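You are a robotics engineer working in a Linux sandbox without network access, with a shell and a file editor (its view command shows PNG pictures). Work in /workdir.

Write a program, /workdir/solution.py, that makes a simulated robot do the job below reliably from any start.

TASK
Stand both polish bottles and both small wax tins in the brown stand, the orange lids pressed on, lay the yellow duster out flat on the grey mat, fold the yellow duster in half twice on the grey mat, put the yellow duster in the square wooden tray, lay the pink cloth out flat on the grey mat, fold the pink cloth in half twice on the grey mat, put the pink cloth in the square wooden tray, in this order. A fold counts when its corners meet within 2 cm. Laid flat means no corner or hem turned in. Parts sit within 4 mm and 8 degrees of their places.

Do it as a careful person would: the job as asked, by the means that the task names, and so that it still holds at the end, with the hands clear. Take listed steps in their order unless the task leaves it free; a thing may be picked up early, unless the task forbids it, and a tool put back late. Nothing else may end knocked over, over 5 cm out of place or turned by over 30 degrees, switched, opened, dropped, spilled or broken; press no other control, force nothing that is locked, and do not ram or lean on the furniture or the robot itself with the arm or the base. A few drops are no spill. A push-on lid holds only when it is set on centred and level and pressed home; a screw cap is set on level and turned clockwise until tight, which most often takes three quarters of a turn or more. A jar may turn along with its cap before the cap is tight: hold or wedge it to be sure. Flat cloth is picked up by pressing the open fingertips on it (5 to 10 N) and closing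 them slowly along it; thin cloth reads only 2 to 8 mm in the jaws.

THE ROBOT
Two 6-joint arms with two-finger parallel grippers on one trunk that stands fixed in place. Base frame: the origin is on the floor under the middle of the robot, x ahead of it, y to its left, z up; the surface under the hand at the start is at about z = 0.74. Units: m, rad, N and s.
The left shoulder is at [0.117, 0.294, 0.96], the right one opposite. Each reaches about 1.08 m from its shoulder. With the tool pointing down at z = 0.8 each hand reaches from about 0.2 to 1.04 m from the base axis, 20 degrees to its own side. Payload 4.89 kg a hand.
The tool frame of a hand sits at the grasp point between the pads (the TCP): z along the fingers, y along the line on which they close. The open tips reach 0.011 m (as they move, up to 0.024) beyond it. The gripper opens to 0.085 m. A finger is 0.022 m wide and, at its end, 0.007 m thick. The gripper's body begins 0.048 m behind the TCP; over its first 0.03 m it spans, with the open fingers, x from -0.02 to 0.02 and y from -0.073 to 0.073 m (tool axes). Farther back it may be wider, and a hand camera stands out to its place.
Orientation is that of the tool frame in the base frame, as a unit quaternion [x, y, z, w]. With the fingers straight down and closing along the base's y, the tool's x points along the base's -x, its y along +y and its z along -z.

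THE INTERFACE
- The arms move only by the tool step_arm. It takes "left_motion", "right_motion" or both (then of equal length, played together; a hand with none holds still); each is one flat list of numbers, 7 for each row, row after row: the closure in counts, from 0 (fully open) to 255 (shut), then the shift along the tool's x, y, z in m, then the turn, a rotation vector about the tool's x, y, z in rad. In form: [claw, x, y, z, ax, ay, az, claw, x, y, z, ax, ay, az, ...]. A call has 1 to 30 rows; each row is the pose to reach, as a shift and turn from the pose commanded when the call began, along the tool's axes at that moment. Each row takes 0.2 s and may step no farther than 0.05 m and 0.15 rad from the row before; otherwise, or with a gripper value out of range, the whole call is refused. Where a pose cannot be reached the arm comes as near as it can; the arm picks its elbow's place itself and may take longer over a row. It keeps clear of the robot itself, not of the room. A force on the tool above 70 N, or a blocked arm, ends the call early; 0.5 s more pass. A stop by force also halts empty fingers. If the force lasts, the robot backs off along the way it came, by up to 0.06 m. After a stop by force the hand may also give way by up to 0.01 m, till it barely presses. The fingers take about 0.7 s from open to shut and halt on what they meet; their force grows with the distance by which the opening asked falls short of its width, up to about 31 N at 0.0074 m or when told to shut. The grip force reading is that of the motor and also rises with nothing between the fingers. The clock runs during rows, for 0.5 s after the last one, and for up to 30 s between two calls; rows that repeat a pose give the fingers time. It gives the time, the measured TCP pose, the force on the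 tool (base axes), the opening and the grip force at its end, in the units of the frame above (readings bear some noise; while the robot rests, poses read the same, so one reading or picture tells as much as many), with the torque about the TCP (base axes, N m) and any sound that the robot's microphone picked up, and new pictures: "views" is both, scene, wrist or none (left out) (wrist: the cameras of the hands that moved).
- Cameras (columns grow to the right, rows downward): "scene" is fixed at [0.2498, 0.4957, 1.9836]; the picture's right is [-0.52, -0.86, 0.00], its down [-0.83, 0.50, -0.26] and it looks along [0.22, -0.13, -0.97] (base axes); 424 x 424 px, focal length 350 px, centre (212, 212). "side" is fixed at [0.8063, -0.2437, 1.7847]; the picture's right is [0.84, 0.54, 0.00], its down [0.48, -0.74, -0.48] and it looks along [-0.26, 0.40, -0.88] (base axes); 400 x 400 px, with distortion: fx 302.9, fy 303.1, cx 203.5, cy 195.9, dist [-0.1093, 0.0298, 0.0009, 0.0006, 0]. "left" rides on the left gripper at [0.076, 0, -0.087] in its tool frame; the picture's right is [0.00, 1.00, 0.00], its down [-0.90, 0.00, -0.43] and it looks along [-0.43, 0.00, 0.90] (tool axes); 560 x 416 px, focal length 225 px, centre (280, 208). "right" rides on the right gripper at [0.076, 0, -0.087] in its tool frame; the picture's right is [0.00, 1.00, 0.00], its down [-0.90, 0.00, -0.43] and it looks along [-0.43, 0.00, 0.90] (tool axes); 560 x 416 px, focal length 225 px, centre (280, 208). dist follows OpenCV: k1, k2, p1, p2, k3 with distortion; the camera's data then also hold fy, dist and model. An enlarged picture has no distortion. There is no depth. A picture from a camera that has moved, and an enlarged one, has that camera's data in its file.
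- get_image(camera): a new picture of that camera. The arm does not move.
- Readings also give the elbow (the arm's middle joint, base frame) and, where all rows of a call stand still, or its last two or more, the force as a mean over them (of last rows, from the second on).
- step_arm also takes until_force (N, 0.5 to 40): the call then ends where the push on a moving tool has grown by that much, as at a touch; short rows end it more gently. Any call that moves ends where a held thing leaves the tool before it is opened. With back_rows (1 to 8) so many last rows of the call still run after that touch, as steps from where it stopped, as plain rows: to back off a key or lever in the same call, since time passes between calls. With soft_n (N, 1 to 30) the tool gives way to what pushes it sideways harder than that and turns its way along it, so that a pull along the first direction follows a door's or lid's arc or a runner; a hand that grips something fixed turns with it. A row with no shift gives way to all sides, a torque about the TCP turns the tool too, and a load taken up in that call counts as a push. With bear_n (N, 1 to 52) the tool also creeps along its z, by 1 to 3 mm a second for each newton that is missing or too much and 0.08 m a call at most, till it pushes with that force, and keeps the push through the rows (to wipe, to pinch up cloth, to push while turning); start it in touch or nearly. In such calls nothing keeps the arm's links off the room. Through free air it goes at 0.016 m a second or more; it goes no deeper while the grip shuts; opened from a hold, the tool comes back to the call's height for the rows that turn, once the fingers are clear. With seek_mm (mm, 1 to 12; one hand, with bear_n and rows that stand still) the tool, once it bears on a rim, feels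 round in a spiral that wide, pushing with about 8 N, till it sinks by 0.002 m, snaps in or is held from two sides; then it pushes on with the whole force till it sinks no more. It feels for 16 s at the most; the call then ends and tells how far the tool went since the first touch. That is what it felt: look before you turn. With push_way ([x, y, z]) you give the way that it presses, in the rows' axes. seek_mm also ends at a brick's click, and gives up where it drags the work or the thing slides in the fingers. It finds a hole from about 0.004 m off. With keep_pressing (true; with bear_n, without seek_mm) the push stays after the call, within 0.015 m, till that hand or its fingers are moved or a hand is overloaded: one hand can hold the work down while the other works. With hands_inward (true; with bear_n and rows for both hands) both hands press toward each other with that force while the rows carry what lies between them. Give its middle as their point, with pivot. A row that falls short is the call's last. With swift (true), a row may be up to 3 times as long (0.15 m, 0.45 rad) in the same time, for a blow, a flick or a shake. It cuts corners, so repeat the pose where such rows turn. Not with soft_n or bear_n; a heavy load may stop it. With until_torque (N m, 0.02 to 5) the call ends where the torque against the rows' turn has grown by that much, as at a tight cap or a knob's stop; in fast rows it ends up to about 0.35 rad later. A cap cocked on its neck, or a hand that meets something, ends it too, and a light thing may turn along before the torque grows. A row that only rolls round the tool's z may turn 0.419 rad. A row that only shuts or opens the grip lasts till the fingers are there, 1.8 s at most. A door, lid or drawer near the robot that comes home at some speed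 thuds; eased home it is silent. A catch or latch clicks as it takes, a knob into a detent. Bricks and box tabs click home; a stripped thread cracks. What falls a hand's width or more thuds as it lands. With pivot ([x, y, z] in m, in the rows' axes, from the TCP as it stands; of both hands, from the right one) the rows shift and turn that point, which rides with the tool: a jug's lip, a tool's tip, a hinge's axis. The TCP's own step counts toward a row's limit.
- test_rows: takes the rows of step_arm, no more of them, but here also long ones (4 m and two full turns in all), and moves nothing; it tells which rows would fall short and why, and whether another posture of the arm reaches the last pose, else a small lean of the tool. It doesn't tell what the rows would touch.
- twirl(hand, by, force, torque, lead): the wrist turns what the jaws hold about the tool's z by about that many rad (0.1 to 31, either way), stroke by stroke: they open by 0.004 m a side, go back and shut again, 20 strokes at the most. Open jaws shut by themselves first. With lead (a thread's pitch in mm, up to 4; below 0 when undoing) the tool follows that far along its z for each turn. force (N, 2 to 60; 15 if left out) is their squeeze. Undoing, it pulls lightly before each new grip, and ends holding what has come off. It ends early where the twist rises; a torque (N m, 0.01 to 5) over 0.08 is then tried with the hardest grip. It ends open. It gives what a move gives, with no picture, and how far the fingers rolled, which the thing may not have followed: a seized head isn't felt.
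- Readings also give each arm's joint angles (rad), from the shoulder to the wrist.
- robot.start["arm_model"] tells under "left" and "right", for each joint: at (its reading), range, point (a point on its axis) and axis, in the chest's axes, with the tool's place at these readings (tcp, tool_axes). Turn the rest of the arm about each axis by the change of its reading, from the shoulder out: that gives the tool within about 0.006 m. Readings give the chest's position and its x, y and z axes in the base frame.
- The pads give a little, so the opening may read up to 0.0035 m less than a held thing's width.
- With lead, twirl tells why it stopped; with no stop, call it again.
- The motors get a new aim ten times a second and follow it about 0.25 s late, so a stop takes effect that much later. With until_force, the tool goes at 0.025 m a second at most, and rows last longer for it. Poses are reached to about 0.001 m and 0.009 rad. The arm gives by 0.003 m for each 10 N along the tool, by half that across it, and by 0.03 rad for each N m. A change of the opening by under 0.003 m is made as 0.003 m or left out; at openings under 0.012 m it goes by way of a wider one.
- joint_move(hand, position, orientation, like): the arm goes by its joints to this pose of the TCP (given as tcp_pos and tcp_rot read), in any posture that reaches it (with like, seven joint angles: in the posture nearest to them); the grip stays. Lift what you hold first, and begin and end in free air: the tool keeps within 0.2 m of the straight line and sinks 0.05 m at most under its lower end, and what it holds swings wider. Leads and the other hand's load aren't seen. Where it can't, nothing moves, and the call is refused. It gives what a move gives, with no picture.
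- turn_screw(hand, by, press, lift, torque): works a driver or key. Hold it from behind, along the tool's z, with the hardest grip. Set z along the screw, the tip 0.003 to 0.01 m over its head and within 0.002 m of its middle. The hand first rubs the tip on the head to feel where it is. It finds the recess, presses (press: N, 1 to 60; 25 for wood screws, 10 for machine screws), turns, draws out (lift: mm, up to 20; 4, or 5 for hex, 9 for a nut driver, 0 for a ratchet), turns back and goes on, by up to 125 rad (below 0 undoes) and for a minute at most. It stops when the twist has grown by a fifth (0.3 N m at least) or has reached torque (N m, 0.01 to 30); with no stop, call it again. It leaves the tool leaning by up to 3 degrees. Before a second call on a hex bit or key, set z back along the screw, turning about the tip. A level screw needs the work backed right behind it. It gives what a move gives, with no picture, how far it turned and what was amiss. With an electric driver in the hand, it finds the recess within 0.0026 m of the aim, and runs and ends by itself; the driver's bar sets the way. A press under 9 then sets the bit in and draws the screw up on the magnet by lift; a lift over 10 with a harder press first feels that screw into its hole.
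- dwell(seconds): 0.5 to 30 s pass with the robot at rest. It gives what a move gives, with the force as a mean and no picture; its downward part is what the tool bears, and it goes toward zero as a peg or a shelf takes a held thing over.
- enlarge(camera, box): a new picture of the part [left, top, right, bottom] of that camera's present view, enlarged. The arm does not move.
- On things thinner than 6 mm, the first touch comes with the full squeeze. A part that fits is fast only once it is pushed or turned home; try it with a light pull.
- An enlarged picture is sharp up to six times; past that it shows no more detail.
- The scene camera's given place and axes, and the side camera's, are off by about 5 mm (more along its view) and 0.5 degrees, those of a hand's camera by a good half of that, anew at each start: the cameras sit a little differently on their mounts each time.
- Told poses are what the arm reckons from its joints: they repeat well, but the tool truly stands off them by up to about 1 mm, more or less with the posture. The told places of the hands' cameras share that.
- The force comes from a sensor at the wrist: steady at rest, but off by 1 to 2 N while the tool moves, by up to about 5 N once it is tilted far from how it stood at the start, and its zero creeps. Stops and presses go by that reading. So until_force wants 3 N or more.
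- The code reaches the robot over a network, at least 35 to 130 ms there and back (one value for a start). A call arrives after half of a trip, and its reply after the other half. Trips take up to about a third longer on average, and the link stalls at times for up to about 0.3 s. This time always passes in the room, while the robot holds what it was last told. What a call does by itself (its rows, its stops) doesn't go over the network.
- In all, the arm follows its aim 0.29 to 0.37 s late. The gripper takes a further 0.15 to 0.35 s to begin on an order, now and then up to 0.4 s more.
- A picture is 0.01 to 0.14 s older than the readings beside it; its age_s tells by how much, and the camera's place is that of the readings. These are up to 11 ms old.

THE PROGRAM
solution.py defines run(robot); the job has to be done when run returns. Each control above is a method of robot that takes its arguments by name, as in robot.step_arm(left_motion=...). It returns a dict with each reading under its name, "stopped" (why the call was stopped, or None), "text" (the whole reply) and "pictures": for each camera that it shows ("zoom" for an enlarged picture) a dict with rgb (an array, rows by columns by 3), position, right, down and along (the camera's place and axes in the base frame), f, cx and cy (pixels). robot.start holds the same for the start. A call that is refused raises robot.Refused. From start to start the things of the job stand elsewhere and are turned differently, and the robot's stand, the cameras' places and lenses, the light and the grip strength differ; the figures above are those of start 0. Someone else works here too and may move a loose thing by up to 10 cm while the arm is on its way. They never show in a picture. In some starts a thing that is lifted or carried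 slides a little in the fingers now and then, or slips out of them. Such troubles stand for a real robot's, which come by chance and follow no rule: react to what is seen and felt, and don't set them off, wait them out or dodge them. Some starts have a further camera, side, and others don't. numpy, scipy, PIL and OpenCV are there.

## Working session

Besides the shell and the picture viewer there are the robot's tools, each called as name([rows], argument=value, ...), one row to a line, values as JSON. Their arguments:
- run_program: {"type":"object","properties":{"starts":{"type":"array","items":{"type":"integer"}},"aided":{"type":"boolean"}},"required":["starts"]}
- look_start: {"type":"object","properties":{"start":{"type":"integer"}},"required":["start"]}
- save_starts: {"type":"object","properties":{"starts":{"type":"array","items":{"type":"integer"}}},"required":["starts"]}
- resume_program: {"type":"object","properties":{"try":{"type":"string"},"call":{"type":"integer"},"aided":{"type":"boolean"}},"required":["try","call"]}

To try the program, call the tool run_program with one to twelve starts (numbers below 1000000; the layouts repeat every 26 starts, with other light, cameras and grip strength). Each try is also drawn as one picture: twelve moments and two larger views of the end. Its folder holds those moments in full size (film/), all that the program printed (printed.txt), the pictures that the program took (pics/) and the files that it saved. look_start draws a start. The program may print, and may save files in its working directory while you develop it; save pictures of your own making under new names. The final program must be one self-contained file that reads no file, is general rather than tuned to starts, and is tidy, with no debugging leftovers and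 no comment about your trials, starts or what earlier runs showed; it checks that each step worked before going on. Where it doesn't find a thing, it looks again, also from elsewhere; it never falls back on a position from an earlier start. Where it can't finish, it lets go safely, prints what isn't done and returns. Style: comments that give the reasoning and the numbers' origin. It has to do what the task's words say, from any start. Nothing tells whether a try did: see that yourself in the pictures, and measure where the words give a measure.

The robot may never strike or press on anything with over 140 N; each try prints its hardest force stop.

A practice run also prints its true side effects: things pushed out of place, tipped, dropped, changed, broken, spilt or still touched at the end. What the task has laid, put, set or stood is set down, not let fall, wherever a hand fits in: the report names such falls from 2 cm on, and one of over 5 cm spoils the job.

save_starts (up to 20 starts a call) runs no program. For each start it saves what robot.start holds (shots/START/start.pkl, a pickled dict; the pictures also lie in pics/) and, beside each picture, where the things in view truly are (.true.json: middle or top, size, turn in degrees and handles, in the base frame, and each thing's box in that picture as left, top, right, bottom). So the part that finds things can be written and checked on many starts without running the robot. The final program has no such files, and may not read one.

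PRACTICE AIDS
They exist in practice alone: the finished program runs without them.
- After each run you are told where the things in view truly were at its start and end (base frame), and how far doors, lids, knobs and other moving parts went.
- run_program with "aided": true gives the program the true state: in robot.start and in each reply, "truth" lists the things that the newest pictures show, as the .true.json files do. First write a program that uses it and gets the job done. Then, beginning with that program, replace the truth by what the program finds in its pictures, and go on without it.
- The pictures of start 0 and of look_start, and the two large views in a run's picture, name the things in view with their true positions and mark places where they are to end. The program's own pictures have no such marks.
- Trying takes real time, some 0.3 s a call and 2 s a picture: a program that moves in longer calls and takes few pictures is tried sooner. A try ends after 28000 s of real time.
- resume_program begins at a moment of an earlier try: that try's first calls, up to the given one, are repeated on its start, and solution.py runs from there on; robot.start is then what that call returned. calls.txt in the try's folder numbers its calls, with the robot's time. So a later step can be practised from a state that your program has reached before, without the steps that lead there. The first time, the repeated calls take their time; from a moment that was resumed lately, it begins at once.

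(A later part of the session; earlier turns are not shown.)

```bash
cd /workdir; cat src/60_cloth.py
```

```text
# ---------------------------------------------------------------------------------------------
# The tray
# ---------------------------------------------------------------------------------------------
TRAY_HALF = np.array([0.125, 0.1225])
TRAY_FLOOR, TRAY_RIM = TABLE_Z + 0.007, TABLE_Z + 0.035


class Tray:
    def __init__(self, rig):
        self.rig = rig
        self.middle, self.along = rig.mat + [0.18, -0.4], None      # where to look first
        self.level = TRAY_FLOOR     # on which the next cloth comes to lie

    def find(self):
        rig = self.rig
        for shift in ((0, 0), (0, 0), (-0.12, 0), (0, 0.15), (0, 0), (0, 0)):
            centre = self.middle + shift
            rig.travel({LEFT: rig.park(LEFT), RIGHT: rig.vantage(RIGHT, centre, 0.42, heading(RIGHT, centre))}, JAW, hold=2)
            if self.seen_in(rig.look_at(RIGHT, centre, 0.24, TRAY_RIM), centre) and dist(self.middle, centre) < 0.05:
                return
        raise Trouble('the tray was not found')

    def seen_in(self, view, near):
        """Takes the tray's place from its wooden rim in a view of the right hand, if it shows."""
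        red, blue, _ = view.chroma(self.rig.grey[RIGHT])
        grid = Grid(near, 0.26, 0.002)
        found = find_box(grid, grid.draw(view, (red > 0.04) * (blue < -0.17) * view.free(), TRAY_RIM), TRAY_HALF, 0.007)
        if found:
            self.middle, self.along = found
            self.rig.keep_clear_of('tray', self.middle, self.along, TRAY_HALF, TRAY_RIM)
        return bool(found)

    def holds(self, points, margin=0.0):
        """Whether all points lie within the tray's outer edge by the margin."""
        local = (np.asarray(points) - self.middle) @ np.array([self.along, across(self.along)]).T
        return bool(np.all(np.abs(local) < TRAY_HALF - margin))


# ---------------------------------------------------------------------------------------------
# One cloth, from its heap to the tray
# ---------------------------------------------------------------------------------------------
HEAP, FLAT, STRIP, PACKET = range(4)
STAGES = ('not laid flat', 'not folded', 'folded only once', 'not in the tray')
INSET_GRIP = 0.014      # a finger is 22 mm wide, so this far from a corner it is wholly on the hem
class Spoiled(Exception): pass  # dev


def doubt(excess, scale):
    """1 while a measure keeps within its limit, falling off as it exceeds it."""
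    return float(np.exp(-(max(excess, 0) / scale) ** 2))


def cleanness(scan, grip):
    """How likely the inner finger is to meet a single layer there, and the outer one bare ground."""
    def spots(runs):
        return np.array([grip.xy + s * grip.inward + t * across(grip.inward) for s in runs for t in (-0.009, 0, 0.009)])

    inner, outer = spots(np.linspace(-0.004, 0.024, 7)), spots((-0.024, -0.018))
    on_cloth = scan.grid.read(scan.mask, inner)
    if on_cloth.mean() < 0.6:
        return 0.0
    low = doubt(np.percentile(scan.grid.read(scan.height, inner)[on_cloth], 85) - 0.006, 0.008)
    return (0.15 + 0.85 * low) * (1 - 0.7 * scan.grid.read(scan.mask, outer).mean())


def rank_pairs(scan, hung_from):
    """Pairs of grips for two hands, as (worth, grip, grip, whether they span a whole hem).

    Hung from two neighbouring corners the cloth falls flat. Hung from any fair length of one
    hem it shows the opposite hem with both its corners. Two tips at random only spread it a little.
    A hem lies lower than a fold; also, folds run toward the place that the cloth last hung from.
    """
    count = len(scan.outline)
    tips = {corner.index: corner for corner in scan.corners}
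    spots = sorted(set(tips) | {i for i in range(0, count, 5) if all(abs(wrap(i - k, count)) > 7 for k in tips)})

    def grip_at(index, sense):
        """For a hem that runs on from here along the outline (sense 1) or against it."""
        if index not in tips:
            return edge_grip(scan.outline[index], scan.inward[index])
        arm = tips[index].arms[sense < 0]
        return edge_grip(tips[index].xy + INSET_GRIP / np.tan(min(tips[index].angle, np.pi / 2) / 2) * arm, sense * across(arm))

    grips = {(i, sense): grip_at(i, sense) for i in spots for sense in (1, -1)}
    clean = {key: cleanness(scan, grip) for key, grip in grips.items()}
    pairs = []
    for a, b in itertools.permutations(spots, 2):
        steps, span = (b - a) % count, dist(grips[a, 1].xy, grips[b, -1].xy)
        if not 0.09 < span < LONG or steps > count / 2:
            continue
        along = unit(scan.outline[b] - scan.outline[a])
        bow = (scan.stretch(a, steps) - scan.outline[a]) @ across(along)
        low = doubt(np.mean(scan.stretch(a, steps, scan.rim) > 0.0065) - 0.2, 0.3)
        ray = (scan.outline[a] + scan.outline[b]) / 2 - hung_from
        if np.linalg.norm(ray) > 0.15 and unit(ray) @ across(along) < -0.55:
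            low = max(low, 0.6)
        # An outward bulge hides a corner; an inward one may be just a pleat in the hem.
        one_hem = low * doubt(-bow.min() - 0.012, 0.018) * doubt(bow.max() - 0.015, 0.03)
        merits = [tips[i].merit if i in tips else 0 for i in (a, b)]
        both = merits[0] * merits[1]
        between = any(c.merit > 0.4 and 0 < (c.index - a) % count < steps for c in scan.corners)
        whole = both * max(one_hem, 0.0 if between else 0.55)
        part = (1 - both) * max(one_hem, 0.25 * (a in tips and b in tips)) * (span + 0.1 * sum(merits))
        single = clean[a, 1] * clean[b, -1]
        pairs.append((whole * single ** 0.5 + part * single ** 0.2, grips[a, 1], grips[b, -1], whole > 0.3))
    return pairs


class Cloth:
    def __init__(self, rig, hands, tray, fabric):
        self.rig, self.hands, self.tray, self.fabric = rig, hands, tray, fabric
        self.place = rig.mat + [-0.03, 0.42]    # where to look first: the bench left of the mat
        # Places for the flat, the halved and the quartered cloth that both arms reach with ease.
        self.site = self.near((0.55, 0), LONG / 2 + 0.04)
        self.strip_site = self.near((0.62, 0), (0.17, 0.11))
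        self.packet_site = self.near((0.58, 0), 0.11)
        self.hung_from = self.place
        self.hangs_by_one = 0       # in a row
        self.missed = []            # grips that have failed on the cloth as it lies now
        self.dragged, self.ironed = [], []      # the flaws treated since it was last laid down
        self.repairs, self.slid = 0, False      # since then
        self.hangs_in_vain = 0      # of a cloth that lay open already
        self.open_side = None       # of the folded cloth: the way from its middle to its free hems
        self.ridge_side = np.zeros(2)   # and to its second fold
        self.stage = HEAP
        self.count = 0; V['name'] = fabric.name; self.truth = None  # dev

    def run(self, rounds=60):
        """Each round looks at the cloth and takes it a stage on, or back to the start if it lies badly."""
        self.locate()
        for _ in range(rounds):
            if time.time() - _T0 > V['limit']: break  # dev
            try:
                scan = self.scan()
                in_tray = self.tray.holds(scan.middle)
                V['peek'] = self.stage > HEAP  # dev
                if self.stage >= STRIP and self.is_packet(scan) and (in_tray or self.on_mat(scan.outline)):
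                    if self.stage == PACKET and in_tray:
                        return
                    self.stage = PACKET
                    self.stow(scan)
                elif self.stage >= FLAT and self.is_strip(scan):
                    self.stage = STRIP
                    self.fold_again(scan)
                elif self.is_flat(scan):
                    self.fold_once(scan)
                elif self.stage > HEAP and scan.area < 0.65 * SHORT * LONG:
                    self.stage = HEAP
                    self.unfold(scan)
                else:
                    self.stage = HEAP
                    self.flatten(scan)
            except Trouble as trouble:
                note('TROUBLE', trouble)  # dev
                self.hands.let_go(self.site)
        raise Trouble('the %s is %s' % (self.fabric.name, STAGES[self.stage]))

    def near(self, wish, margin):
        """The place, that far inside the mat, which is nearest to the one wished for."""
        return np.clip(wish, self.rig.mat - MAT_HALF + margin, self.rig.mat + MAT_HALF - margin)

    # ----- seeing

    def locate(self):
        """Finds the cloth in a wide view, trying further places if it is not where it was left."""
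        rig = self.rig
        bench = Grid(rig.mat + BENCH.mean(axis=0), (BENCH[1] - BENCH[0]) / 2 + [0.05, 0], 0.004)
        for centre in (self.place, rig.mat, rig.mat + [-0.1, 0.35], rig.mat + [0.1, 0.3], rig.mat + [0, -0.35]):
            hand = self.watcher(centre)
            rig.travel({hand: rig.vantage(hand, centre, 0.55, heading(hand, centre))}, JAW, hold=1)
            view = rig.look(hand)
            colour = bench.draw(view, self.fabric.colour(*view.chroma(rig.grey[hand])) * view.free(), MAT_Z + 0.01)
            if (colour > 0.5).sum() * bench.cell ** 2 > 0.006:      # a tight heap covers twice that
                self.place = bench.points()[largest_patch(colour > 0.5)[0]].mean(axis=0)
                return
        raise Trouble('the %s was not found' % self.fabric.name)

    def watcher(self, xy):
        """The hand that looks at this place; the other one is sent out of the way."""
        hand, other = HANDS if xy[1] > self.rig.mat[1] - MAT_HALF[1] else HANDS[::-1]
        if dist(self.rig.pose(other)[:3], self.rig.park(other)[:3]) > 0.01:
            self.rig.travel({other: self.rig.park(other)}, JAW)
        return hand

    def frame(self, hand):
        """The middle and half the size of a box round the cloth, from where the hand stands."""
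        view, grid = self.rig.look(hand), Grid(self.place, 0.36, 0.003)
        colour = grid.draw(view, self.fabric.colour(*view.chroma(self.rig.grey[hand])) * view.free(), MAT_Z + 0.005)
        outline = grid.xy(largest_patch((colour > 0.5) & self.rig.on_bench(grid.points(), 0.05))[1])
        return (outline.max(axis=0) + outline.min(axis=0)) / 2, np.ptp(outline, axis=0) / 2 + 0.025

    def views(self, hand):
        """Four views, a quarter of their height apart, give the heights to about a millimetre."""
        rig, views, half = self.rig, [], None
        for _ in range(3):
            rig.travel({hand: rig.vantage(hand, self.place, 0.5, 0.0, (0, min(0, rig.corner[1] - 0.3 - self.place[1]) - 0.07))}, JAW, hold=2)
            centre, half = self.frame(hand)
            moved, self.place = dist(centre, self.place), centre
            if moved < 0.07:
                break
        height = np.clip(3.3 * half.max(), 0.36, 0.5)
        aside = min(0, rig.corner[1] - 0.3 - self.place[1])     # room for the arm by the wall
        for k, (dx, dy) in enumerate(0.14 * height * np.array([(0, -1), (-1, 0), (0, 1), (0.85, 0)])):
            goal = rig.vantage(hand, self.place, height, 0.0, (dx, dy + aside))
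            if rig.clearance({hand: goal}) > 0.005:
                if k or dist(goal[:3], rig.pose(hand)[:3]) > 0.03:
                    rig.travel({hand: goal}, JAW, hold=2)
                views.append(rig.look_at(hand, self.place, half + 0.01))
        if len(views) < 2:
            raise Trouble('no two views are to be had')
        return views, half

    def scan(self):
        for _ in range(3):
            with suppress(Trouble):
                hand = self.watcher(self.place)
                views, half = self.views(hand)
                floor = TRAY_FLOOR if self.tray.holds(self.place) else MAT_Z
                scan = Scan(views, self.rig.grey[hand], self.fabric, self.place, half + 0.025, floor)
                # Cut off by the frame, it has been moved between the views.
                if np.all(np.abs(scan.outline - self.place) < half - 0.004) and scan.area > 0.006:
                    self.place = scan.middle
                    self.record(scan, hand)  # dev
                    return scan
                note('  badscan', half, np.abs(scan.outline - self.place).max(axis=0), scan.area)  # dev
            self.locate()
        raise Trouble('the %s could not be made out' % self.fabric.name)

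    def record(self, scan, hand):  # dev
        rig = self.rig  # dev
        self.truth = t = next((t for t in rig.truth or [] if t['name'] == self.fabric.name), None)  # dev
        self.count += 1; V['tag'] = '%s%02d' % (self.fabric.name[0], self.count)  # dev
        pickle.dump(dict(views=[v.picture for v in scan.views], mount=rig.mount[hand], grey=rig.grey[hand], centre=scan.grid.origin + np.array(scan.grid.size) / 2000, half=np.array(scan.grid.size) / 2000, truth=t, name=self.fabric.name, mat=rig.mat, hung=self.hung_from, stage=self.stage, open_side=self.open_side, ridge_side=self.ridge_side, floor=TRAY_FLOOR if self.tray.holds(self.place) else MAT_Z), open('scan_%s%02d.pkl' % (self.fabric.name[0], self.count), 'wb'))  # dev
        self.errors = None  # dev
        if t:  # dev
            c = np.array(t['own_corners']); d = np.linalg.norm(c[:, None] - c, axis=2)  # dev
            self.errors = (min(max(d[0, 1], d[2, 3]), max(d[1, 2], d[0, 3])), d.max())  # dev
        note('scan', self.fabric.name[0], self.count, rig.state['time'], round(time.time() - _T0), 'area %.4f' % scan.area, t and 'open %.2f e1 %.0f e2 %.0f' % (t['lies_open'], self.errors[0] * 1000, self.errors[1] * 1000), [round(c.merit, 2) for c in scan.corners], t and t['own_corners'])  # dev
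        self.show(scan)  # dev

    def show(self, scan, plan=None):  # dev
        cv2.imwrite('scan_%s%02d.png' % (self.fabric.name[0], self.count), scan.picture(self.truth, [(g.xy, g.inward * max(g.gap, 0.01) / 2) for g in (plan.grips.values() if plan else ())]))  # dev

    # ----- spreading

    def line(self, curve, pull, middle):
        """Where to let the cloth hang so that the middle of the hands' way comes near that place. All
        of it stays over the mat, so a cloth that slips out falls neither off the bench nor on the stand."""
        low, high = curve[:, 0].min(), curve[:, 0].max()
        slack = np.maximum(MAT_HALF - [0.05, 0.04] - (high - low) / 2 * np.abs(pull), 0)
        return np.clip(middle, self.rig.mat - slack, self.rig.mat + slack) - (high + low) / 2 * pull

    def lift(self, scan, plan):
        self.show(scan, plan)  # dev
        self.missed += [grip.xy for grip in plan.grips.values()]
        self.hands.pinch(plan)
        self.missed, self.dragged, self.ironed, self.repairs, self.slid = [], [], [], 0, False
        self.hands.go(plan.up, 0.035)

    def hang(self, scan, plan):
        self.lift(scan, plan)
        if len(plan.grips) == 2 and plan.widening() > 0.01:
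            self.hands.stretch(plan)
        self.hands.go(plan.down, 0.03)
        self.hands.release(plan)
        self.hung_from = np.mean([path[-1][:2] for path in plan.down.values()], axis=0)
        hung = np.mean([path[0][2] for path in plan.down.values()]) - MAT_Z - 0.025
< truncated lines 270-388 >
..."""
        open_flaws = [flaw for flaw in flaws if not flaw.among(self.dragged)]
        best = (0.008, None)
        for angle, run in itertools.product(np.arange(16) * np.pi / 8, (0.05, 0.07, 0.09, 0.12)):
            shift = run * way(angle)
            gain = sum(np.clip(shift @ flaw.inward / 2 - 0.008, 0, flaw.depth + 0.008) * (way(angle) @ flaw.inward)
                       for flaw in open_flaws)
            gain -= 0.3 * sum(np.clip(-shift @ flaw.inward / 2, 0, flaw.depth) for flaw in flaws)
            gain -= 0.04 * dist(scan.middle + shift, self.site) + 0.006 * (not self.on_mat(scan.outline + shift, 0.005))
            if gain > best[0] and self.on_mat(scan.outline[(scan.inward @ shift) < -0.3 * run] + shift, -0.012):
                best = (gain, shift)
        if best[1] is None:
            return False
        note('DRAG', best[1].round(3), round(best[0], 3))  # dev
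        self.dragged += [flaw for flaw in open_flaws if best[1] @ flaw.inward > 0.03]
        return self.slide(scan, best[1])

    def iron(self, sheet, flaws):
        """Lays back each flap from above; the pinning finger comes down 24 mm inside its free edge."""
        done = []
        for flaw in [flaw for flaw in flaws if not flaw.among(self.ironed)][:5]:
            pin, gap = flaw.depth + np.clip(flaw.depth, 0.018, 0.04) + 0.024, 0.013
            grip = Grip(sheet.clip(flaw.xy + (pin - gap / 2) * flaw.inward, 0.016), flaw.inward, gap, 5, tilt=0.08)
            plan = self.hands.easiest(self.hands.slides(grip, -(min(pin, JAW - 0.002) - gap) / 2 * flaw.inward))
            if plan:
                note('IRON', round(flaw.depth, 3), round(np.degrees(bearing(-flaw.inward))), list(plan.starts))  # dev
                self.marks = getattr(self, 'marks', []) + list(plan.grips.values())  # dev
                self.hands.iron(plan)
                done.append(flaw)
        self.show(sheet.scan, Plan(dict(enumerate(getattr(self, 'marks', []))), 0, 0, 0, 0)); self.marks = []  # dev
        self.ironed += done
        return bool(done)

    def bring_near(self, scan):
        """Slides the cloth to the site, well on the mat and within reach of both hands."""
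        note('NUDGE', (self.site - scan.middle).round(3))  # dev
        if dist(scan.middle, self.site) < 0.015 or not self.slide(scan, self.site - scan.middle):
            self.spread(scan)

    # ----- folding

    def side(self, scan, outward):
        """The index of the side that faces this way."""
        return int(np.argmin([hem.inward @ outward for hem in scan.hems]))

    def is_strip(self, scan):
        if self.errors: return 0.038 < scan.area < 0.053 and self.errors[0] < 0.035 and self.errors[1] > 0.25 and self.on_mat(scan.outline)  # dev
        return 0.038 < scan.area < 0.053 and self.on_mat(scan.outline)

    def is_packet(self, scan):
        if self.errors: return self.tray.holds(scan.middle) or 0.017 < scan.area < 0.028 and self.errors[1] < 0.05  # dev
        return 0.017 < scan.area < 0.028

    def halvings(self, grips, length, quarters, site):
        """Ways to take the cloth by these grips on one end and lay it down halved, near the site.
        The ways to face in the end are given in quarter turns from straight ahead."""
        curve, inward = fold_curve(length), grips[0].inward
        for order, k, nearer in itertools.product((grips, grips[::-1]), quarters, (0, 0.06)):
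            pull = way(k * np.pi / 2)
            line = self.line(curve, pull, site - 0.02 * pull - [nearer, 0])
            for handicap, plan in self.hands.hangs(dict(zip(HANDS, order)), curve, dist(*(g.xy for g in grips)), line, pull, steady=True):
                if plan.leads(-inward):
                    yield handicap + 5 * nearer, plan

    def free_corner(self, hand, near, outward):
        """The corner of the half that lies already, as seen by the hand that holds the other."""
        view, grid = self.rig.look_at(hand, near, 0.07), Grid(near, 0.06, 0.001)
        cloth = grid.draw(view, self.fabric.colour(*view.chroma(self.rig.grey[hand])) * view.free(), MAT_Z + 0.003)
        self.sight = grid, grid.draw(view, view.rgb, MAT_Z + 0.003)[:, :, ::-1].copy()  # dev
        with suppress(Trouble):
            corner = tip_of(grid.xy(largest_patch(cloth > 0.5)[1]), outward)
            if dist(corner, near) < 0.05:
                return corner
        return near

    def halve(self, scan, plan, corners, short=0.0, layers=1):
        """Carries out a fold. Before the upper half comes down, the hands look where the lower one
        has come to lie, and aim the held corners (given by hand) at its corners, less short."""
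        hands = self.hands
        self.lift(scan, plan)
        hands.peek(plan, 'up')  # dev
        hands.go({hand: path[:6] for hand, path in plan.down.items()}, 0.025)
        hands.peek(plan, 'half')  # dev
        ends = {hand: path[-1][:2] for hand, path in plan.down.items()}
        middle = np.mean(list(ends.values()), axis=0)
        held, free = [], []
        for hand, corner in corners.items():
            held.append(ends[hand] + turned(corner - plan.grips[hand].held, plan.turn))
            free.append(self.free_corner(hand, held[-1], unit(ends[hand] - middle) + plan.pull) - short * plan.pull)
            for p, c in ((held[-1], (255, 0, 0)), (free[-1], (0, 0, 255))): cv2.circle(self.sight[1], tuple(self.sight[0].cells(p).round().astype(int).tolist()), 2, c, -1)  # dev
            cv2.imwrite('sight_%s_%s.png' % (V['tag'], hand), self.sight[1])  # dev
            t = next((t for t in self.rig.truth or [] if t['name'] == V.get('name')), None)  # dev
            if t: note('    seen', ((free[-1] + short * plan.pull - np.array(sorted(t['own_corners'], key=lambda c: dist(c, [*held[-1], MAT_Z]))[:layers])[:, :2]) @ np.array([plan.pull, unit(ends[hand] - middle)]).T * 1000).round().tolist(), 'aim', ((free[-1] - held[-1]) @ np.array([plan.pull, unit(ends[hand] - middle)]).T * 1000).round().tolist())  # dev
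        angle = wrap(bearing(free[0] - free[1]) - bearing(held[0] - held[1])) if len(held) == 2 else 0.0
        paths = {}
        for hand, end in ends.items():
            aim = np.mean(free, axis=0) + turned(end - np.mean(held, axis=0), angle)
            paths[hand] = [q + share * np.r_[aim - end, 0, angle, 0, 0] for q, share in zip(plan.down[hand][6:], (0.5, 0.85, 1))]
        hands.go(paths, 0.015)
        hands.release(plan, MAT_Z + 0.003 * layers)
        hands.peek(plan, 'gone')  # dev
        self.place = self.hung_from = middle - 0.04 * plan.pull

    def fold_once(self, scan):
        """Both hands take a hem. A short one is best, as it leaves the wider strip; and one with flat
        corners, as those of the other hem are turned face down, which flattens them."""
        def options():
            for hem, far in zip(scan.hems, scan.hems[2:] + scan.hems[:2]):
                grips = [tuck_grip(hem.at(run), hem.inward) for run in (0.032, hem.length - 0.032)]
                curl = max(scan.peak(end, 0.03) for end in hem.ends)
                for handicap, plan in self.halvings(grips, dist(hem.middle, far.middle), range(4), self.strip_site):
                    yield handicap + 40 * curl + 30 * (hem.length - SHORT) + 0.3 * abs(plan.pull[0]), plan

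        plan = self.on_mat(scan.outline, 0.004) and self.hands.easiest(options())
        if not plan or (dist(scan.middle, self.site) > 0.06 and max(np.hypot(*q[4:]) for q in plan.starts.values()) > 0.25):
            return self.bring_near(scan)
        self.stage = FLAT
        V['peek'] = True  # dev
        note('FOLD1', 'span', round(dist(plan.grips[LEFT].xy, plan.grips[RIGHT].xy), 3), plan.pull.round(2), round(plan.turn, 2), [q[4:].round(2) for q in plan.starts.values()])  # dev
        self.halve(scan, plan, {hand: scan.corner_by(grip.xy) for hand, grip in plan.grips.items()})
        self.open_side = plan.pull

    def fold_again(self, scan):
        """The same with both layers of one end of the strip. All four corners of the cloth come
        together at its open side, so that hand stands upright, which is surest to catch both layers.
        Round the fold the outer layer has 13 mm farther to go, and the held corners split that.

        The hands are only 10 cm apart. There is room for that if they are abreast, with the strip
        lying lengthwise.
        """
        free = self.side(scan, self.open_side)

        def options():
            for sense, inset in itertools.product((1, -1), (0.044, 0.036, 0.028)):
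                hem, far = scan.hems[(free + sense) % 4], scan.hems[(free - sense) % 4]
                runs = np.array([inset, hem.length - 0.022]) if sense == 1 else np.array([hem.length - inset, 0.022])
                depth = TUCK + 0.002 * len(self.missed)
                grips = [tuck_grip(hem.at(runs[0]), hem.inward, 2, depth, least=FOUR_LAYERS, upright=True),
                         tuck_grip(hem.at(runs[1]), hem.inward, 2, depth)]
                curl = scan.peak(hem.ends[int(sense < 0)], 0.03)
                for handicap, plan in self.halvings(grips, dist(hem.middle, far.middle), (0, 2), self.packet_site):
                    lean = max(np.hypot(*plan.starts[hand][4:]) for hand in HANDS if plan.grips[hand].upright)
                    if lean < 0.25:
                        yield handicap + 25 * curl + 20 * (0.044 - inset) + 4 * lean, plan

        plan = self.hands.easiest(options())
        if not plan:
            # Far to the left, only the left arm can lean out of the way: the fold goes to that side.
            turn = wrap(np.pi / 2 - bearing(scan.hems[free].inward), 2 * np.pi if self.strip_site[1] > 0.3 else np.pi)
            if abs(turn) < 0.1 and dist(scan.middle, self.strip_site) < 0.02:
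                turn -= np.copysign(np.pi, turn)
            return self.place_anew(scan, self.strip_site, turn)
        note('FOLD2', 'span', round(dist(plan.grips[LEFT].xy, plan.grips[RIGHT].xy), 3), plan.pull.round(2), round(plan.turn, 2), [q[4:].round(2) for q in plan.starts.values()])  # dev
        self.halve(scan, plan, {hand: scan.corner_by(grip.xy) for hand, grip in plan.grips.items() if grip.upright}, 0.005, 2)
        self.ridge_side, self.open_side = -plan.pull, plan.pull

    def place_anew(self, scan, goal, turn):
        """Turns and slides the folded cloth under two fingertips; its layers cling and go as one."""
        plan = self.hands.easiest(option for k in range(8) for option in self.hands.slides(
            Grip(scan.middle, way(k * np.pi / 8), 0.07, 5), goal - scan.middle, turn))
        if not plan:
            raise Trouble('the folded %s is out of reach' % self.fabric.name)
        note('SHIFT', list(plan.starts), (goal - scan.middle).round(3), round(turn, 2), [within_reach(h, p, TIPS)[[0, -1], 4:].round(2).tolist() for h, p in plan.down.items()])  # dev
        self.show(scan, plan)  # dev
        self.hands.drag(plan)
        self.place = goal
        self.open_side, self.ridge_side = turned(self.open_side, turn), turned(self.ridge_side, turn)

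    def stow(self, scan):
        """Slides the folded cloth to the mat's edge before the tray, its second fold to the fore,
        and from there draws it over the rim. Hung up and laid down again, its layers would shift."""
        self.tray.find()
        ridge = scan.hems[self.side(scan, self.ridge_side)]
        pull = max(way(bearing(self.tray.along) + np.arange(4) * np.pi / 2).T, key=lambda axis: -axis[1])
        # At the end of the arms' reach the cloth keeps to the tray's near side.
        stretch = min(dist(SHOULDER[hand][:2], self.tray.middle - 0.2 * pull) for hand in HANDS) - 0.9
        lane = self.tray.middle - np.clip(stretch, 0, 0.018) * across(pull)
        start = self.tray.middle - 0.27 * pull - np.clip(stretch, 0, 0.04) * across(pull)
        turn = wrap(bearing(pull) - bearing(-ridge.inward))
        if abs(turn) < 0.12 and np.all(np.abs(turned(start - scan.middle, -bearing(pull))) < (0.05, 0.015)):
            self.trail(scan, ridge, lane, pull, turn)
        else:
            self.place_anew(scan, start, turn)

    def trail(self, scan, ridge, lane, pull, turn):
        """Pinched 26 mm deep, the fold stands up in the jaws with all four layers: 8 mm less catches
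        the outer layer alone, and 8 mm more bunches them. The fingertips pass 17 mm over the rim.

        The first cloth is drawn on till the open fingers are 8 mm short of the far wall. The second
        is laid down as soon as it is in, so that it is not dragged over the first.
        """
        rig, tray = self.rig, self.tray
        grip = edge_grip(ridge.at(ridge.length / 2), ridge.inward, 0.026 + 0.002 * len(self.missed), tilt=-0.08, least=FOUR_LAYERS)
        high, low = TRAY_RIM + 0.017, tray.level + RELEASE_Z
        if tray.level == TRAY_FLOOR:
            curve = [(-0.14, high), (0, high), (0.05, high - 0.005), (0.078, low)]
        else:
            curve = [(-0.14, high), (-0.09, high + 0.005), (-0.03, high + 0.03), (0.005, high + 0.025), (0.035, low)]

        def options():
            for hand in HANDS:
                for start in self.hands.pinch_poses(hand, grip):
                    path = [pose(lane + run * pull, z, start[3] + turn) for run, z in curve]
                    yield 0, Plan({hand: grip}, {hand: start}, {hand: path[:-1]}, {hand: path[-1:]}, pull, turn)

        rig.boxes.pop('tray')
        try:
            plan = self.hands.easiest(options())
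            if not plan:
                raise Trouble('the way to the tray is out of reach')
            note('STOW', list(plan.starts), round(turn, 2), [q[3:].round(2) for q in plan.starts.values()], [within_reach(h, p, TIPS)[:, 4:].round(2).tolist() for h, p in plan.down.items()])  # dev
            self.missed.append(grip.xy)
            self.show(scan, plan)  # dev
            self.hands.pinch(plan)
            self.hands.go(plan.up, 0.012)
            self.hands.go(plan.down, 0.005, until_force=6)
            self.hands.release(plan)
        finally:
            rig.keep_clear_of('tray', tray.middle, tray.along, TRAY_HALF, TRAY_RIM)
        self.place = self.hung_from = tray.middle

    def unfold(self, scan):
        """Takes the cloth by its free hems, where a pinch catches one layer alone."""
        free = scan.hems[self.side(scan, self.open_side)]
        grips = [edge_grip(free.at(run), free.inward, BLADE + 0.004) for run in (0.02, free.length - 0.02)]
        note('UNFOLD', round(free.length, 3))  # dev
        if self.tray.holds(scan.middle): raise Spoiled  # dev
        plan = free.length > 0.25 and self.hands.easiest(
            (handicap + 1.5 * plan.leads(free.inward), plan)
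            for handicap, plan in self.hangs_by_two(grips, LONG - BLADE, dist(grips[0].xy, grips[1].xy)))
        if plan:
            self.hang(scan, plan)
        else:
            self.spread_by_one(scan, sorted(grips, key=lambda grip: scan.peak(grip.xy, 0.02)) + self.single_grips(scan))
```

```bash
cd /workdir; sed -n 266,392p src/60_cloth.py; cat src/90_run.py
```

```text
        self.hands.go(plan.down, 0.03)
        self.hands.release(plan)
        self.hung_from = np.mean([path[-1][:2] for path in plan.down.values()], axis=0)
        hung = np.mean([path[0][2] for path in plan.down.values()]) - MAT_Z - 0.025
        self.place = self.hung_from - (hung / 2 - 0.015) * plan.pull

    def fresh(self, grip):
        """A factor against grips that have just failed, with some chance in it."""
        return 0.35 ** sum(dist(grip.xy, xy) < 0.018 for xy in self.missed) * np.exp(0.1 * self.hands.chance.normal())

    def hangs_by_two(self, grips, length, width):
        """The longer the drag, the surer is the lowest hem to unroll."""
        for order, k, drag in itertools.product((grips, grips[::-1]), range(4), (0.10, 0.05)):
            pull, curve = way(k * np.pi / 2), lay_curve(length, drag)
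            line = self.line(curve, pull, self.site - (drag + BLADE) / 2 * pull)
            for handicap, plan in self.hands.hangs(dict(zip(HANDS, order)), curve, width, line, pull):
                yield handicap + 8 * (0.10 - drag), plan

    def spread(self, scan):
        """Hangs the cloth from the most promising pair of places, or else from one, and lays it down."""
        on_mat = np.all(np.abs(scan.middle - self.rig.mat) < MAT_HALF)
        pairs = [(worth * self.fresh(a) * self.fresh(b), a, b, whole)
                 for worth, a, b, whole in (rank_pairs(scan, self.hung_from) if on_mat else ())]
        tried = []
        for worth, a, b, whole in sorted(pairs, key=lambda pair: -pair[0]):
            if worth < 0.11 / (1 + self.hangs_by_one) or len(tried) > 7:
                break
            if any(dist(a.xy, c.xy) + dist(b.xy, d.xy) < 0.03 for c, d in tried):
                continue
            tried.append((a, b))
            span = dist(a.xy, b.xy)
            taut = whole and span > SHORT - 2 * INSET_GRIP - 0.012
            width = span if taut else min(span + (0.2 if whole else 0.08), LONG - 2 * INSET_GRIP)
            # Laid down with its other face up, the cloth has the held hem turned over. That is
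            # worth it only now and then, to bring a stubborn fold from below to the top.
            lead = (a.inward + b.inward) * (1 if self.hangs_in_vain % 3 == 2 else -1)
            plan = self.hands.easiest(
                (handicap + 1.5 * (not plan.leads(lead)), plan)
                for handicap, plan in self.hangs_by_two((a, b), LONG - BLADE if whole else 0.33, width))
            if plan:
                note('PAIR', round(worth, 2), whole, round(span, 2), plan.pull.round(), 'flip' if plan.leads(a.inward + b.inward) else 'plain', round(dist(plan.down[LEFT][0][:2], plan.down[LEFT][-1][:2]), 2))  # dev
                self.hang(scan, plan)
                self.hangs_by_one = 0
                return
        if tried and dist(scan.middle, self.site) > 0.05 and not self.slid:
            self.slid = True
            note('NUDGE', (self.site - scan.middle).round(3))  # dev
            if self.slide(scan, self.site - scan.middle):
                return
        self.spread_by_one(scan, self.single_grips(scan))

    def single_grips(self, scan):
        """Tips of the outline, best first: hung from a corner the cloth shows the opposite one.
        The tip farthest from where it last hung is a corner. Pinches from above come last."""
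        options = []
        for corner in scan.corners:
            grip = edge_grip(corner.xy, unit(corner.arms[0] + corner.arms[1]), BLADE + 0.006)
            far = dist(corner.xy, self.hung_from)
            options.append(((0.2 + corner.merit) * (0.3 + cleanness(scan, grip)) * (0.1 + far) ** 2 * self.fresh(grip), grip))
        tips = [grip for _, grip in sorted(options, key=lambda option: -option[0])]
        spot = scan.middle + 0.012 * self.hands.chance.normal(size=2)
        if tips and len(self.missed) < 2:
            spot = tips[0].xy + 0.03 * unit(scan.middle - tips[0].xy)
        from_above = [Grip(spot, way(k * np.pi / 4), 0.05, 9) for k in range(4)]
        # A tight heap only slides away from a finger at its edge.
        tight = scan.area < 0.25 * SHORT * LONG
        return from_above + tips if (len(self.missed) % 3 < 2) == tight else tips + from_above

    def spread_by_one(self, scan, grips):
        """One hand draws the cloth across the mat, best from right to left: that leaves its lowest
        corner lying bare where both hands can reach it."""
        curve = lay_curve(0.39, 0.03)
        for grip in grips:
            plan = self.hands.easiest(
                (handicap + 0.4 * (pull[1] < 0) + 1.5 * plan.leads(grip.inward) * (grip.gap < 0.05), plan)
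                for hand in HANDS for pull in (way(np.pi / 2), way(-np.pi / 2))
                for handicap, plan in self.hands.hangs({hand: grip}, curve, 0, self.line(curve, pull, self.site - 0.03 * pull), pull))
            if plan:
                note('ONE', list(plan.starts), plan.pull.round(), grip.gap, round(plan.turn, 1), plan.leads(grip.inward))  # dev
                self.hang(scan, plan)
                self.hangs_by_one += 1
                return
        raise Trouble('no grip on the %s is within reach' % self.fabric.name)

    # ----- making it quite flat

    def on_mat(self, points, margin=0.0):
        return bool(np.all(np.abs(points - self.rig.mat) < MAT_HALF - margin))

    def is_flat(self, scan):
        return scan.area > 0.95 * SHORT * LONG and not Sheet(scan).flaws(self.ironed)

    def flatten(self, scan):
        """A crease outlasts hanging, so a cloth that is open but for its rim is mended where it lies.
        From above, a part turned under looks much like one turned over: each gets both cures."""
        sheet = Sheet(scan)
        if all(flaw.among(self.ironed) for flaw in sheet.flaws(self.ironed)):
            sheet = Sheet(scan, self.ironed)
        flaws = sheet.flaws(self.ironed)
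        note('  flaws', round(sheet.beyond, 3), [(round(f.depth, 3), round(np.degrees(bearing(-f.inward)))) for f in flaws])  # dev
        if scan.area > 0.76 * SHORT * LONG and sheet.beyond < 0.015 and flaws and flaws[0].depth < 0.085:
            self.repairs += 1
            if self.repairs < 8 and (self.draw_out(scan, flaws) or self.iron(sheet, flaws)):
                return
            self.hangs_in_vain += 1
        self.spread(scan)

    def slide(self, scan, shift):
        """Slides the cloth by shift, with the fingers just behind its leading edge. False if out of reach."""
        ahead = (scan.outline - scan.middle) @ unit(shift)
        off_line = np.abs((scan.outline - scan.middle) @ across(unit(shift)))
        spot = scan.middle + (ahead[off_line < 0.02].max() - 0.05) * unit(shift)
        plan = self.hands.easiest(option for k in range(4)
                                  for option in self.hands.slides(Grip(spot, way(k * np.pi / 4), 0.03, 4), shift))
        if plan:
            self.show(scan, plan)  # dev
            self.hands.drag(plan)
            self.place, self.hung_from = self.place + shift, self.hung_from + shift
        return bool(plan)

    def draw_out(self, scan, flaws):
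        """Slides the cloth away from its flaws: what is turned under stays behind and unrolls,
        at half the pace of the cloth."""
        open_flaws = [flaw for flaw in flaws if not flaw.among(self.dragged)]
        best = (0.008, None)
        for angle, run in itertools.product(np.arange(16) * np.pi / 8, (0.05, 0.07, 0.09, 0.12)):
            shift = run * way(angle)


def run(robot):
    rig = Rig(robot)
    hands = Hands(rig)
    V.update(limit=V.get('limit', 3300))  # dev
    hands.chance = np.random.default_rng(int(robot.start['pictures']['scene']['position'][0] * 1e5))  # dev
    try:
        rig.survey()
        pickle.dump((rig.mount, rig.grey, rig.mat), open('rig.pkl', 'wb'))  # dev
        tray = Tray(rig)
        tray.find()
        parts = Parts(rig, tray)
        try:
            if V.get('noparts'): rig.boxes['parts'] = (np.r_[rig.mat + [-0.32, -0.6], 0], np.r_[rig.mat + [-0.04, -0.275], 0.83]); parts.stand = rig.mat + [-0.015, -0.411]; raise Trouble('skipped')  # dev
            parts.run()
        except Trouble as trouble:
            print('Not done:', trouble)
            note('PARTSFAILED', trouble)  # dev
        note('parts done', rig.state['time'], time.time() - _T0)  # dev
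        along = way(np.pi / 2) if parts.along is None else parts.along
        rig.keep_clear_of('stand', parts.stand, along, STAND_HALF, SEAT[LID] + LID.height)
        rig.keep_clear_of('bottles', parts.stand - 0.07 * along, along, (0.05, 0.02), SEAT[BOTTLE] + BOTTLE.height)
        for fabric in (YELLOW, PINK):
            note('CLOTH', fabric.name)  # dev
            with suppress(Spoiled):  # dev
                Cloth(rig, hands, tray, fabric).run()
                note('DONE')  # dev
            tray.level = TRAY_FLOOR + 0.014
    except Trouble as trouble:
        print('Not done:', trouble)
        note('FAILED', trouble)  # dev
    note('end', rig.state['time'], time.time() - _T0)  # dev
```

```bash
cd /workdir; for s in 130 132 133 134 135 137; do echo "== $s"; grep -A22 -E "FOLD[12]" runs/063_start$s/log.txt | grep -E "FOLD|@ (lifted|half|laid|gone)|seen|lifted" | cut -c1-170; done
```

```text
== 130
FOLD1 span 0.229 [0. 1.] -1.57 [array([0.02, 0.  ]), array([0.02, 0.  ])]
  lifted 479.1 [(0.0027, 6.8), (0.0024, 11.9)]
    @ lifted [[2, -24, 28], [10, 245, 33], [-274, 253, 7], [-269, -32, 2]]
    @ half [[2, -22, 114], [7, 242, 123], [139, 258, 1], [153, -20, 1]]
    seen [[-3.0, -1.0]] aim [-1.0, -8.0]
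    seen [[11.0, -3.0]] aim [3.0, 4.0]
    @ laid [[2, -23, 20], [14, 243, 28], [25, 251, 1], [42, -27, 3]]
    @ gone [[3, -24, 8], [-7, 241, 7], [-13, 250, 1], [7, -32, 5]]
FOLD2 span 0.095 [-1.  0.] -0.12 [array([ 0.13, -0.55]), array([0.04, 0.02])]
  lifted 582.0 [(0.0041, 27.0), (0.01, 25.0)]
    @ lifted [[-4, 24, 54], [-233, 34, 9], [-242, 55, 9], [13, 31, 44]]
    @ half [[0, 29, 129], [135, 24, 4], [192, -72, 1], [36, -35, 15]]
    seen [[8.0, -9.0], [-49.0, 87.0]] aim [-6.0, -28.0]
    @ laid [[7, 29, 37], [29, 54, 4], [94, -47, 1], [-60, -11, 6]]
    @ gone [[-9, 27, 6], [-12, 59, 5], [83, -33, 1], [-77, -25, 4]]
UNFOLD 0.221
  lifted 635.4 [(0.0019, 11.3)]
    @ lifted [[-1, -22, 22], [1, -1, 30], [2, -133, 2], [-81, 5, 3]]
    @ laid [[-257, 7, 4], [0, -2, 21], [-280, -27, 2], [-375, 25, 2]]
== 132
FOLD1 span 0.224 [-0. -1.] -1.58 [array([-0.02, -0.  ]), array([-0.02,  0.22])]
  lifted 370.2 [(0.0024, 22.0), (0.0024, 21.4)]
    @ lifted [[-274, 34, 1], [-272, -259, 3], [8, -256, 22], [2, 14, 55]]
    @ half [[152, 38, 9], [157, -253, 8], [6, -256, 114], [0, 14, 147]]
    seen [[4.0, 3.0]] aim [7.0, 19.0]
    seen [[4.0, -2.0]] aim [7.0, -6.0]
    @ laid [[36, 28, 9], [31, -264, 8], [7, -255, 20], [1, 14, 50]]
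    @ gone [[0, 29, 1], [-5, -264, 1], [3, -253, 3], [-11, 29, 12]]
FOLD2 span 0.096 [-1.  0.] 0.01 [array([ 0.04, -0.56]), array([0.04, 0.01])]
  lifted 419.2 [(0.0028, 28.3), (0.004, 9.1)]
    @ lifted [[-250, 42, 2], [13, 22, 28], [3, 15, 64], [-251, 31, 11]]
    @ half [[129, 74, -1], [13, 22, 113], [5, 21, 146], [127, 63, 4]]
    seen [[2.0, 9.0], [-0.0, -3.0]] aim [-23.0, 37.0]
    @ laid [[45, 36, -1], [13, 22, 25], [0, 16, 57], [42, 26, 5]]
    @ gone [[10, 40, 1], [2, 40, 4], [-20, 48, 12], [9, 27, 3]]
UNFOLD 0.17
  lifted 467.3 [(0.0028, 27.2)]
    @ lifted [[1, 1, 29], [3, 3, 25], [-6, 15, 9], [16, -5, 11]]
    @ laid [[1, -2, 14], [4, -5, 8], [-16, 11, 4], [-247, 22, 27]]
== 133
FOLD1 span 0.237 [0. 1.] -1.58 [array([0.02, 0.  ]), array([0.02, 0.  ])]
  lifted 243.9 [(0.0024, 15.1), (0.0024, 30.2)]
    @ lifted [[3, 276, 24], [-253, 266, 1], [-253, -40, 9], [10, -29, 28]]
    @ half [[7, 274, 105], [158, 262, 12], [156, -41, 1], [11, -28, 111]]
    seen [[0.0, -5.0]] aim [13.0, 0.0]
    seen [[6.0, -3.0]] aim [18.0, -15.0]
    @ laid [[15, 272, 18], [34, 269, 12], [32, -35, 1], [10, -30, 23]]
    @ gone [[-14, 275, 3], [-2, 272, 7], [-1, -36, 1], [-6, -35, 5]]
== 134
FOLD1 span 0.219 [-1.  0.] 0.16 [array([ 0.02, -0.  ]), array([ 0.02, -0.  ])]
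  lifted 256.7 [(0.0027, 7.3), (0.0027, 6.6)]
    @ lifted [[10, -29, 26], [11, 245, 27], [-275, 262, 1], [-276, -35, 1]]
    @ half [[6, -31, 117], [10, 247, 119], [163, 259, 1], [164, -35, 2]]
    seen [[-1.0, -0.0]] aim [11.0, 5.0]
    seen [[-3.0, 0.0]] aim [9.0, 9.0]
    @ laid [[11, -28, 23], [8, 247, 22], [35, 256, 1], [37, -38, 2]]
    @ gone [[-10, -31, 7], [-7, 251, 8], [-2, 256, 1], [2, -39, 3]]
FOLD2 span 0.097 [1. 0.] 0.06 [array([-0.06, -0.46]), array([-0.03,  0.1 ])]
  lifted 331.0 [(0.0044, 25.1), (0.006, 6.9)]
    @ lifted [[-247, -29, 7], [16, -25, 32], [10, -37, 24], [-253, -40, 2]]
    @ half [[137, -39, 1], [15, -25, 113], [9, -35, 102], [151, -29, 1]]
    seen [[-2.0, 0.0], [12.0, -10.0]] aim [-3.0, -8.0]
    @ laid [[31, -48, 1], [14, -24, 27], [9, -35, 16], [45, -38, 1]]
    @ gone [[-6, -49, 1], [-2, -30, 20], [-21, -37, 5], [8, -39, 1]]
== 135
FOLD1 span 0.227 [-0. -1.] -1.57 [array([-0.02,  0.  ]), array([-0.02,  0.22])]
  lifted 229.6 [(0.0023, 28.8), (0.0029, 5.0)]
    @ lifted [[-3, -259, 23], [8, 29, 26], [-273, 39, 6], [-272, -250, 1]]
    @ half [[6, -258, 114], [10, 27, 116], [170, 39, 10], [174, -247, 5]]
    seen [[3.0, 0.0]] aim [23.0, 9.0]
    seen [[2.0, -1.0]] aim [24.0, -12.0]
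    @ laid [[6, -258, 20], [8, 29, 21], [35, 34, 10], [34, -256, 5]]
    @ gone [[-2, -258, 2], [-3, 33, 8], [5, 33, 8], [-1, -257, 1]]
FOLD2 span 0.094 [-1.  0.] -0.01 [array([ 0.05, -0.56]), array([0.04, 0.01])]
  lifted 278.1 [(0.0023, 12.7), (0.006, 12.0)]
    @ lifted [[11, 41, 40], [-250, 39, 9], [-251, 46, 8], [16, 38, 31]]
    @ half [[7, 40, 123], [137, 35, 1], [160, 35, 2], [17, 36, 112]]
    seen [[23.0, -1.0], [0.0, -1.0]] aim [9.0, -7.0]
    @ laid [[7, 39, 38], [16, 43, 1], [40, 43, 2], [17, 36, 26]]
    @ gone [[-5, 40, 6], [-19, 43, 1], [5, 42, 1], [-5, 39, 4]]
UNFOLD 0.161
FOLD1 span 0.24 [-0. -1.] -1.69 [array([-0.02, -0.  ]), array([-0.06,  0.33])]
  lifted 594.2 [(0.0029, 4.5), (0.0029, 6.5)]
    @ lifted [[-246, -280, 1], [11, -270, 37], [3, 24, 39], [-249, 33, 1]]
    @ half [[143, -281, 9], [10, -271, 121], [0, 24, 120], [95, 14, 1]]
    seen [[27.0, 14.0]] aim [-29.0, 3.0]
    seen [[5.0, -3.0]] aim [0.0, 3.0]
    @ laid [[70, -276, 8], [36, -266, 35], [-2, 24, 32], [4, 17, 1]]
    @ gone [[32, -277, 7], [26, -256, 6], [1, 33, 17], [-25, 17, 1]]
FOLD2 span 0.092 [-1.  0.] -0.01 [array([ 0.04, -0.56]), array([0.04, 0.01])]
  lifted 643.6 [(0.0039, 28.6), (0.0036, 8.1)]
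    @ lifted [[3, 12, 40], [0, 18, 30], [-274, -1, 17], [-258, -27, 1]]
    @ half [[1, 12, 132], [-1, 17, 122], [155, 3, 2], [167, 30, 1]]
    seen [[-1.0, -1.0], [11.0, 26.0]] aim [10.0, 5.0]
    @ laid [[1, 12, 35], [-1, 17, 25], [31, 0, 4], [43, 27, 1]]
    @ gone [[0, 17, 16], [-16, 19, 11], [1, -2, 1], [11, 27, 1]]
== 137
FOLD1 span 0.225 [0. 1.] -0.01 [array([ 0.  , -0.02]), array([ 0.  , -0.02])]
  lifted 362.7 [(0.0029, 6.6), (0.0029, 3.1)]
    @ lifted [[6, -31, 25], [8, 248, 38], [-265, 265, 1], [-278, -22, 3]]
    @ half [[6, -30, 117], [7, 250, 129], [142, 267, 12], [157, -22, 1]]
    seen [[-1.0, -1.0]] aim [2.0, -8.0]
    seen [[1.0, -5.0]] aim [-15.0, 9.0]
    @ laid [[8, -31, 20], [-6, 248, 33], [24, 257, 16], [39, -30, 1]]
    @ gone [[-11, -31, 3], [-12, 253, 10], [-11, 258, 11], [4, -30, 1]]
FOLD2 span 0.096 [1. 0.] -0.07 [array([-0.03, -0.1 ]), array([-0.07,  0.46])]
  lifted 412.8 [(0.0044, 25.2), (0.0023, 25.0)]
    @ lifted [[2, 10, 27], [-235, 45, 10], [-243, 47, 11], [3, 27, 25]]
    @ half [[2, 10, 108], [135, 37, 15], [151, 28, 2], [3, 28, 105]]
    seen [[-4.0, -3.0], [12.0, -12.0]] aim [-5.0, -11.0]
    @ laid [[1, 10, 21], [31, 53, 4], [46, 40, 1], [2, 28, 18]]
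    @ gone [[-4, 6, 5], [-5, 54, 1], [12, 41, 1], [-4, 30, 7]]
```

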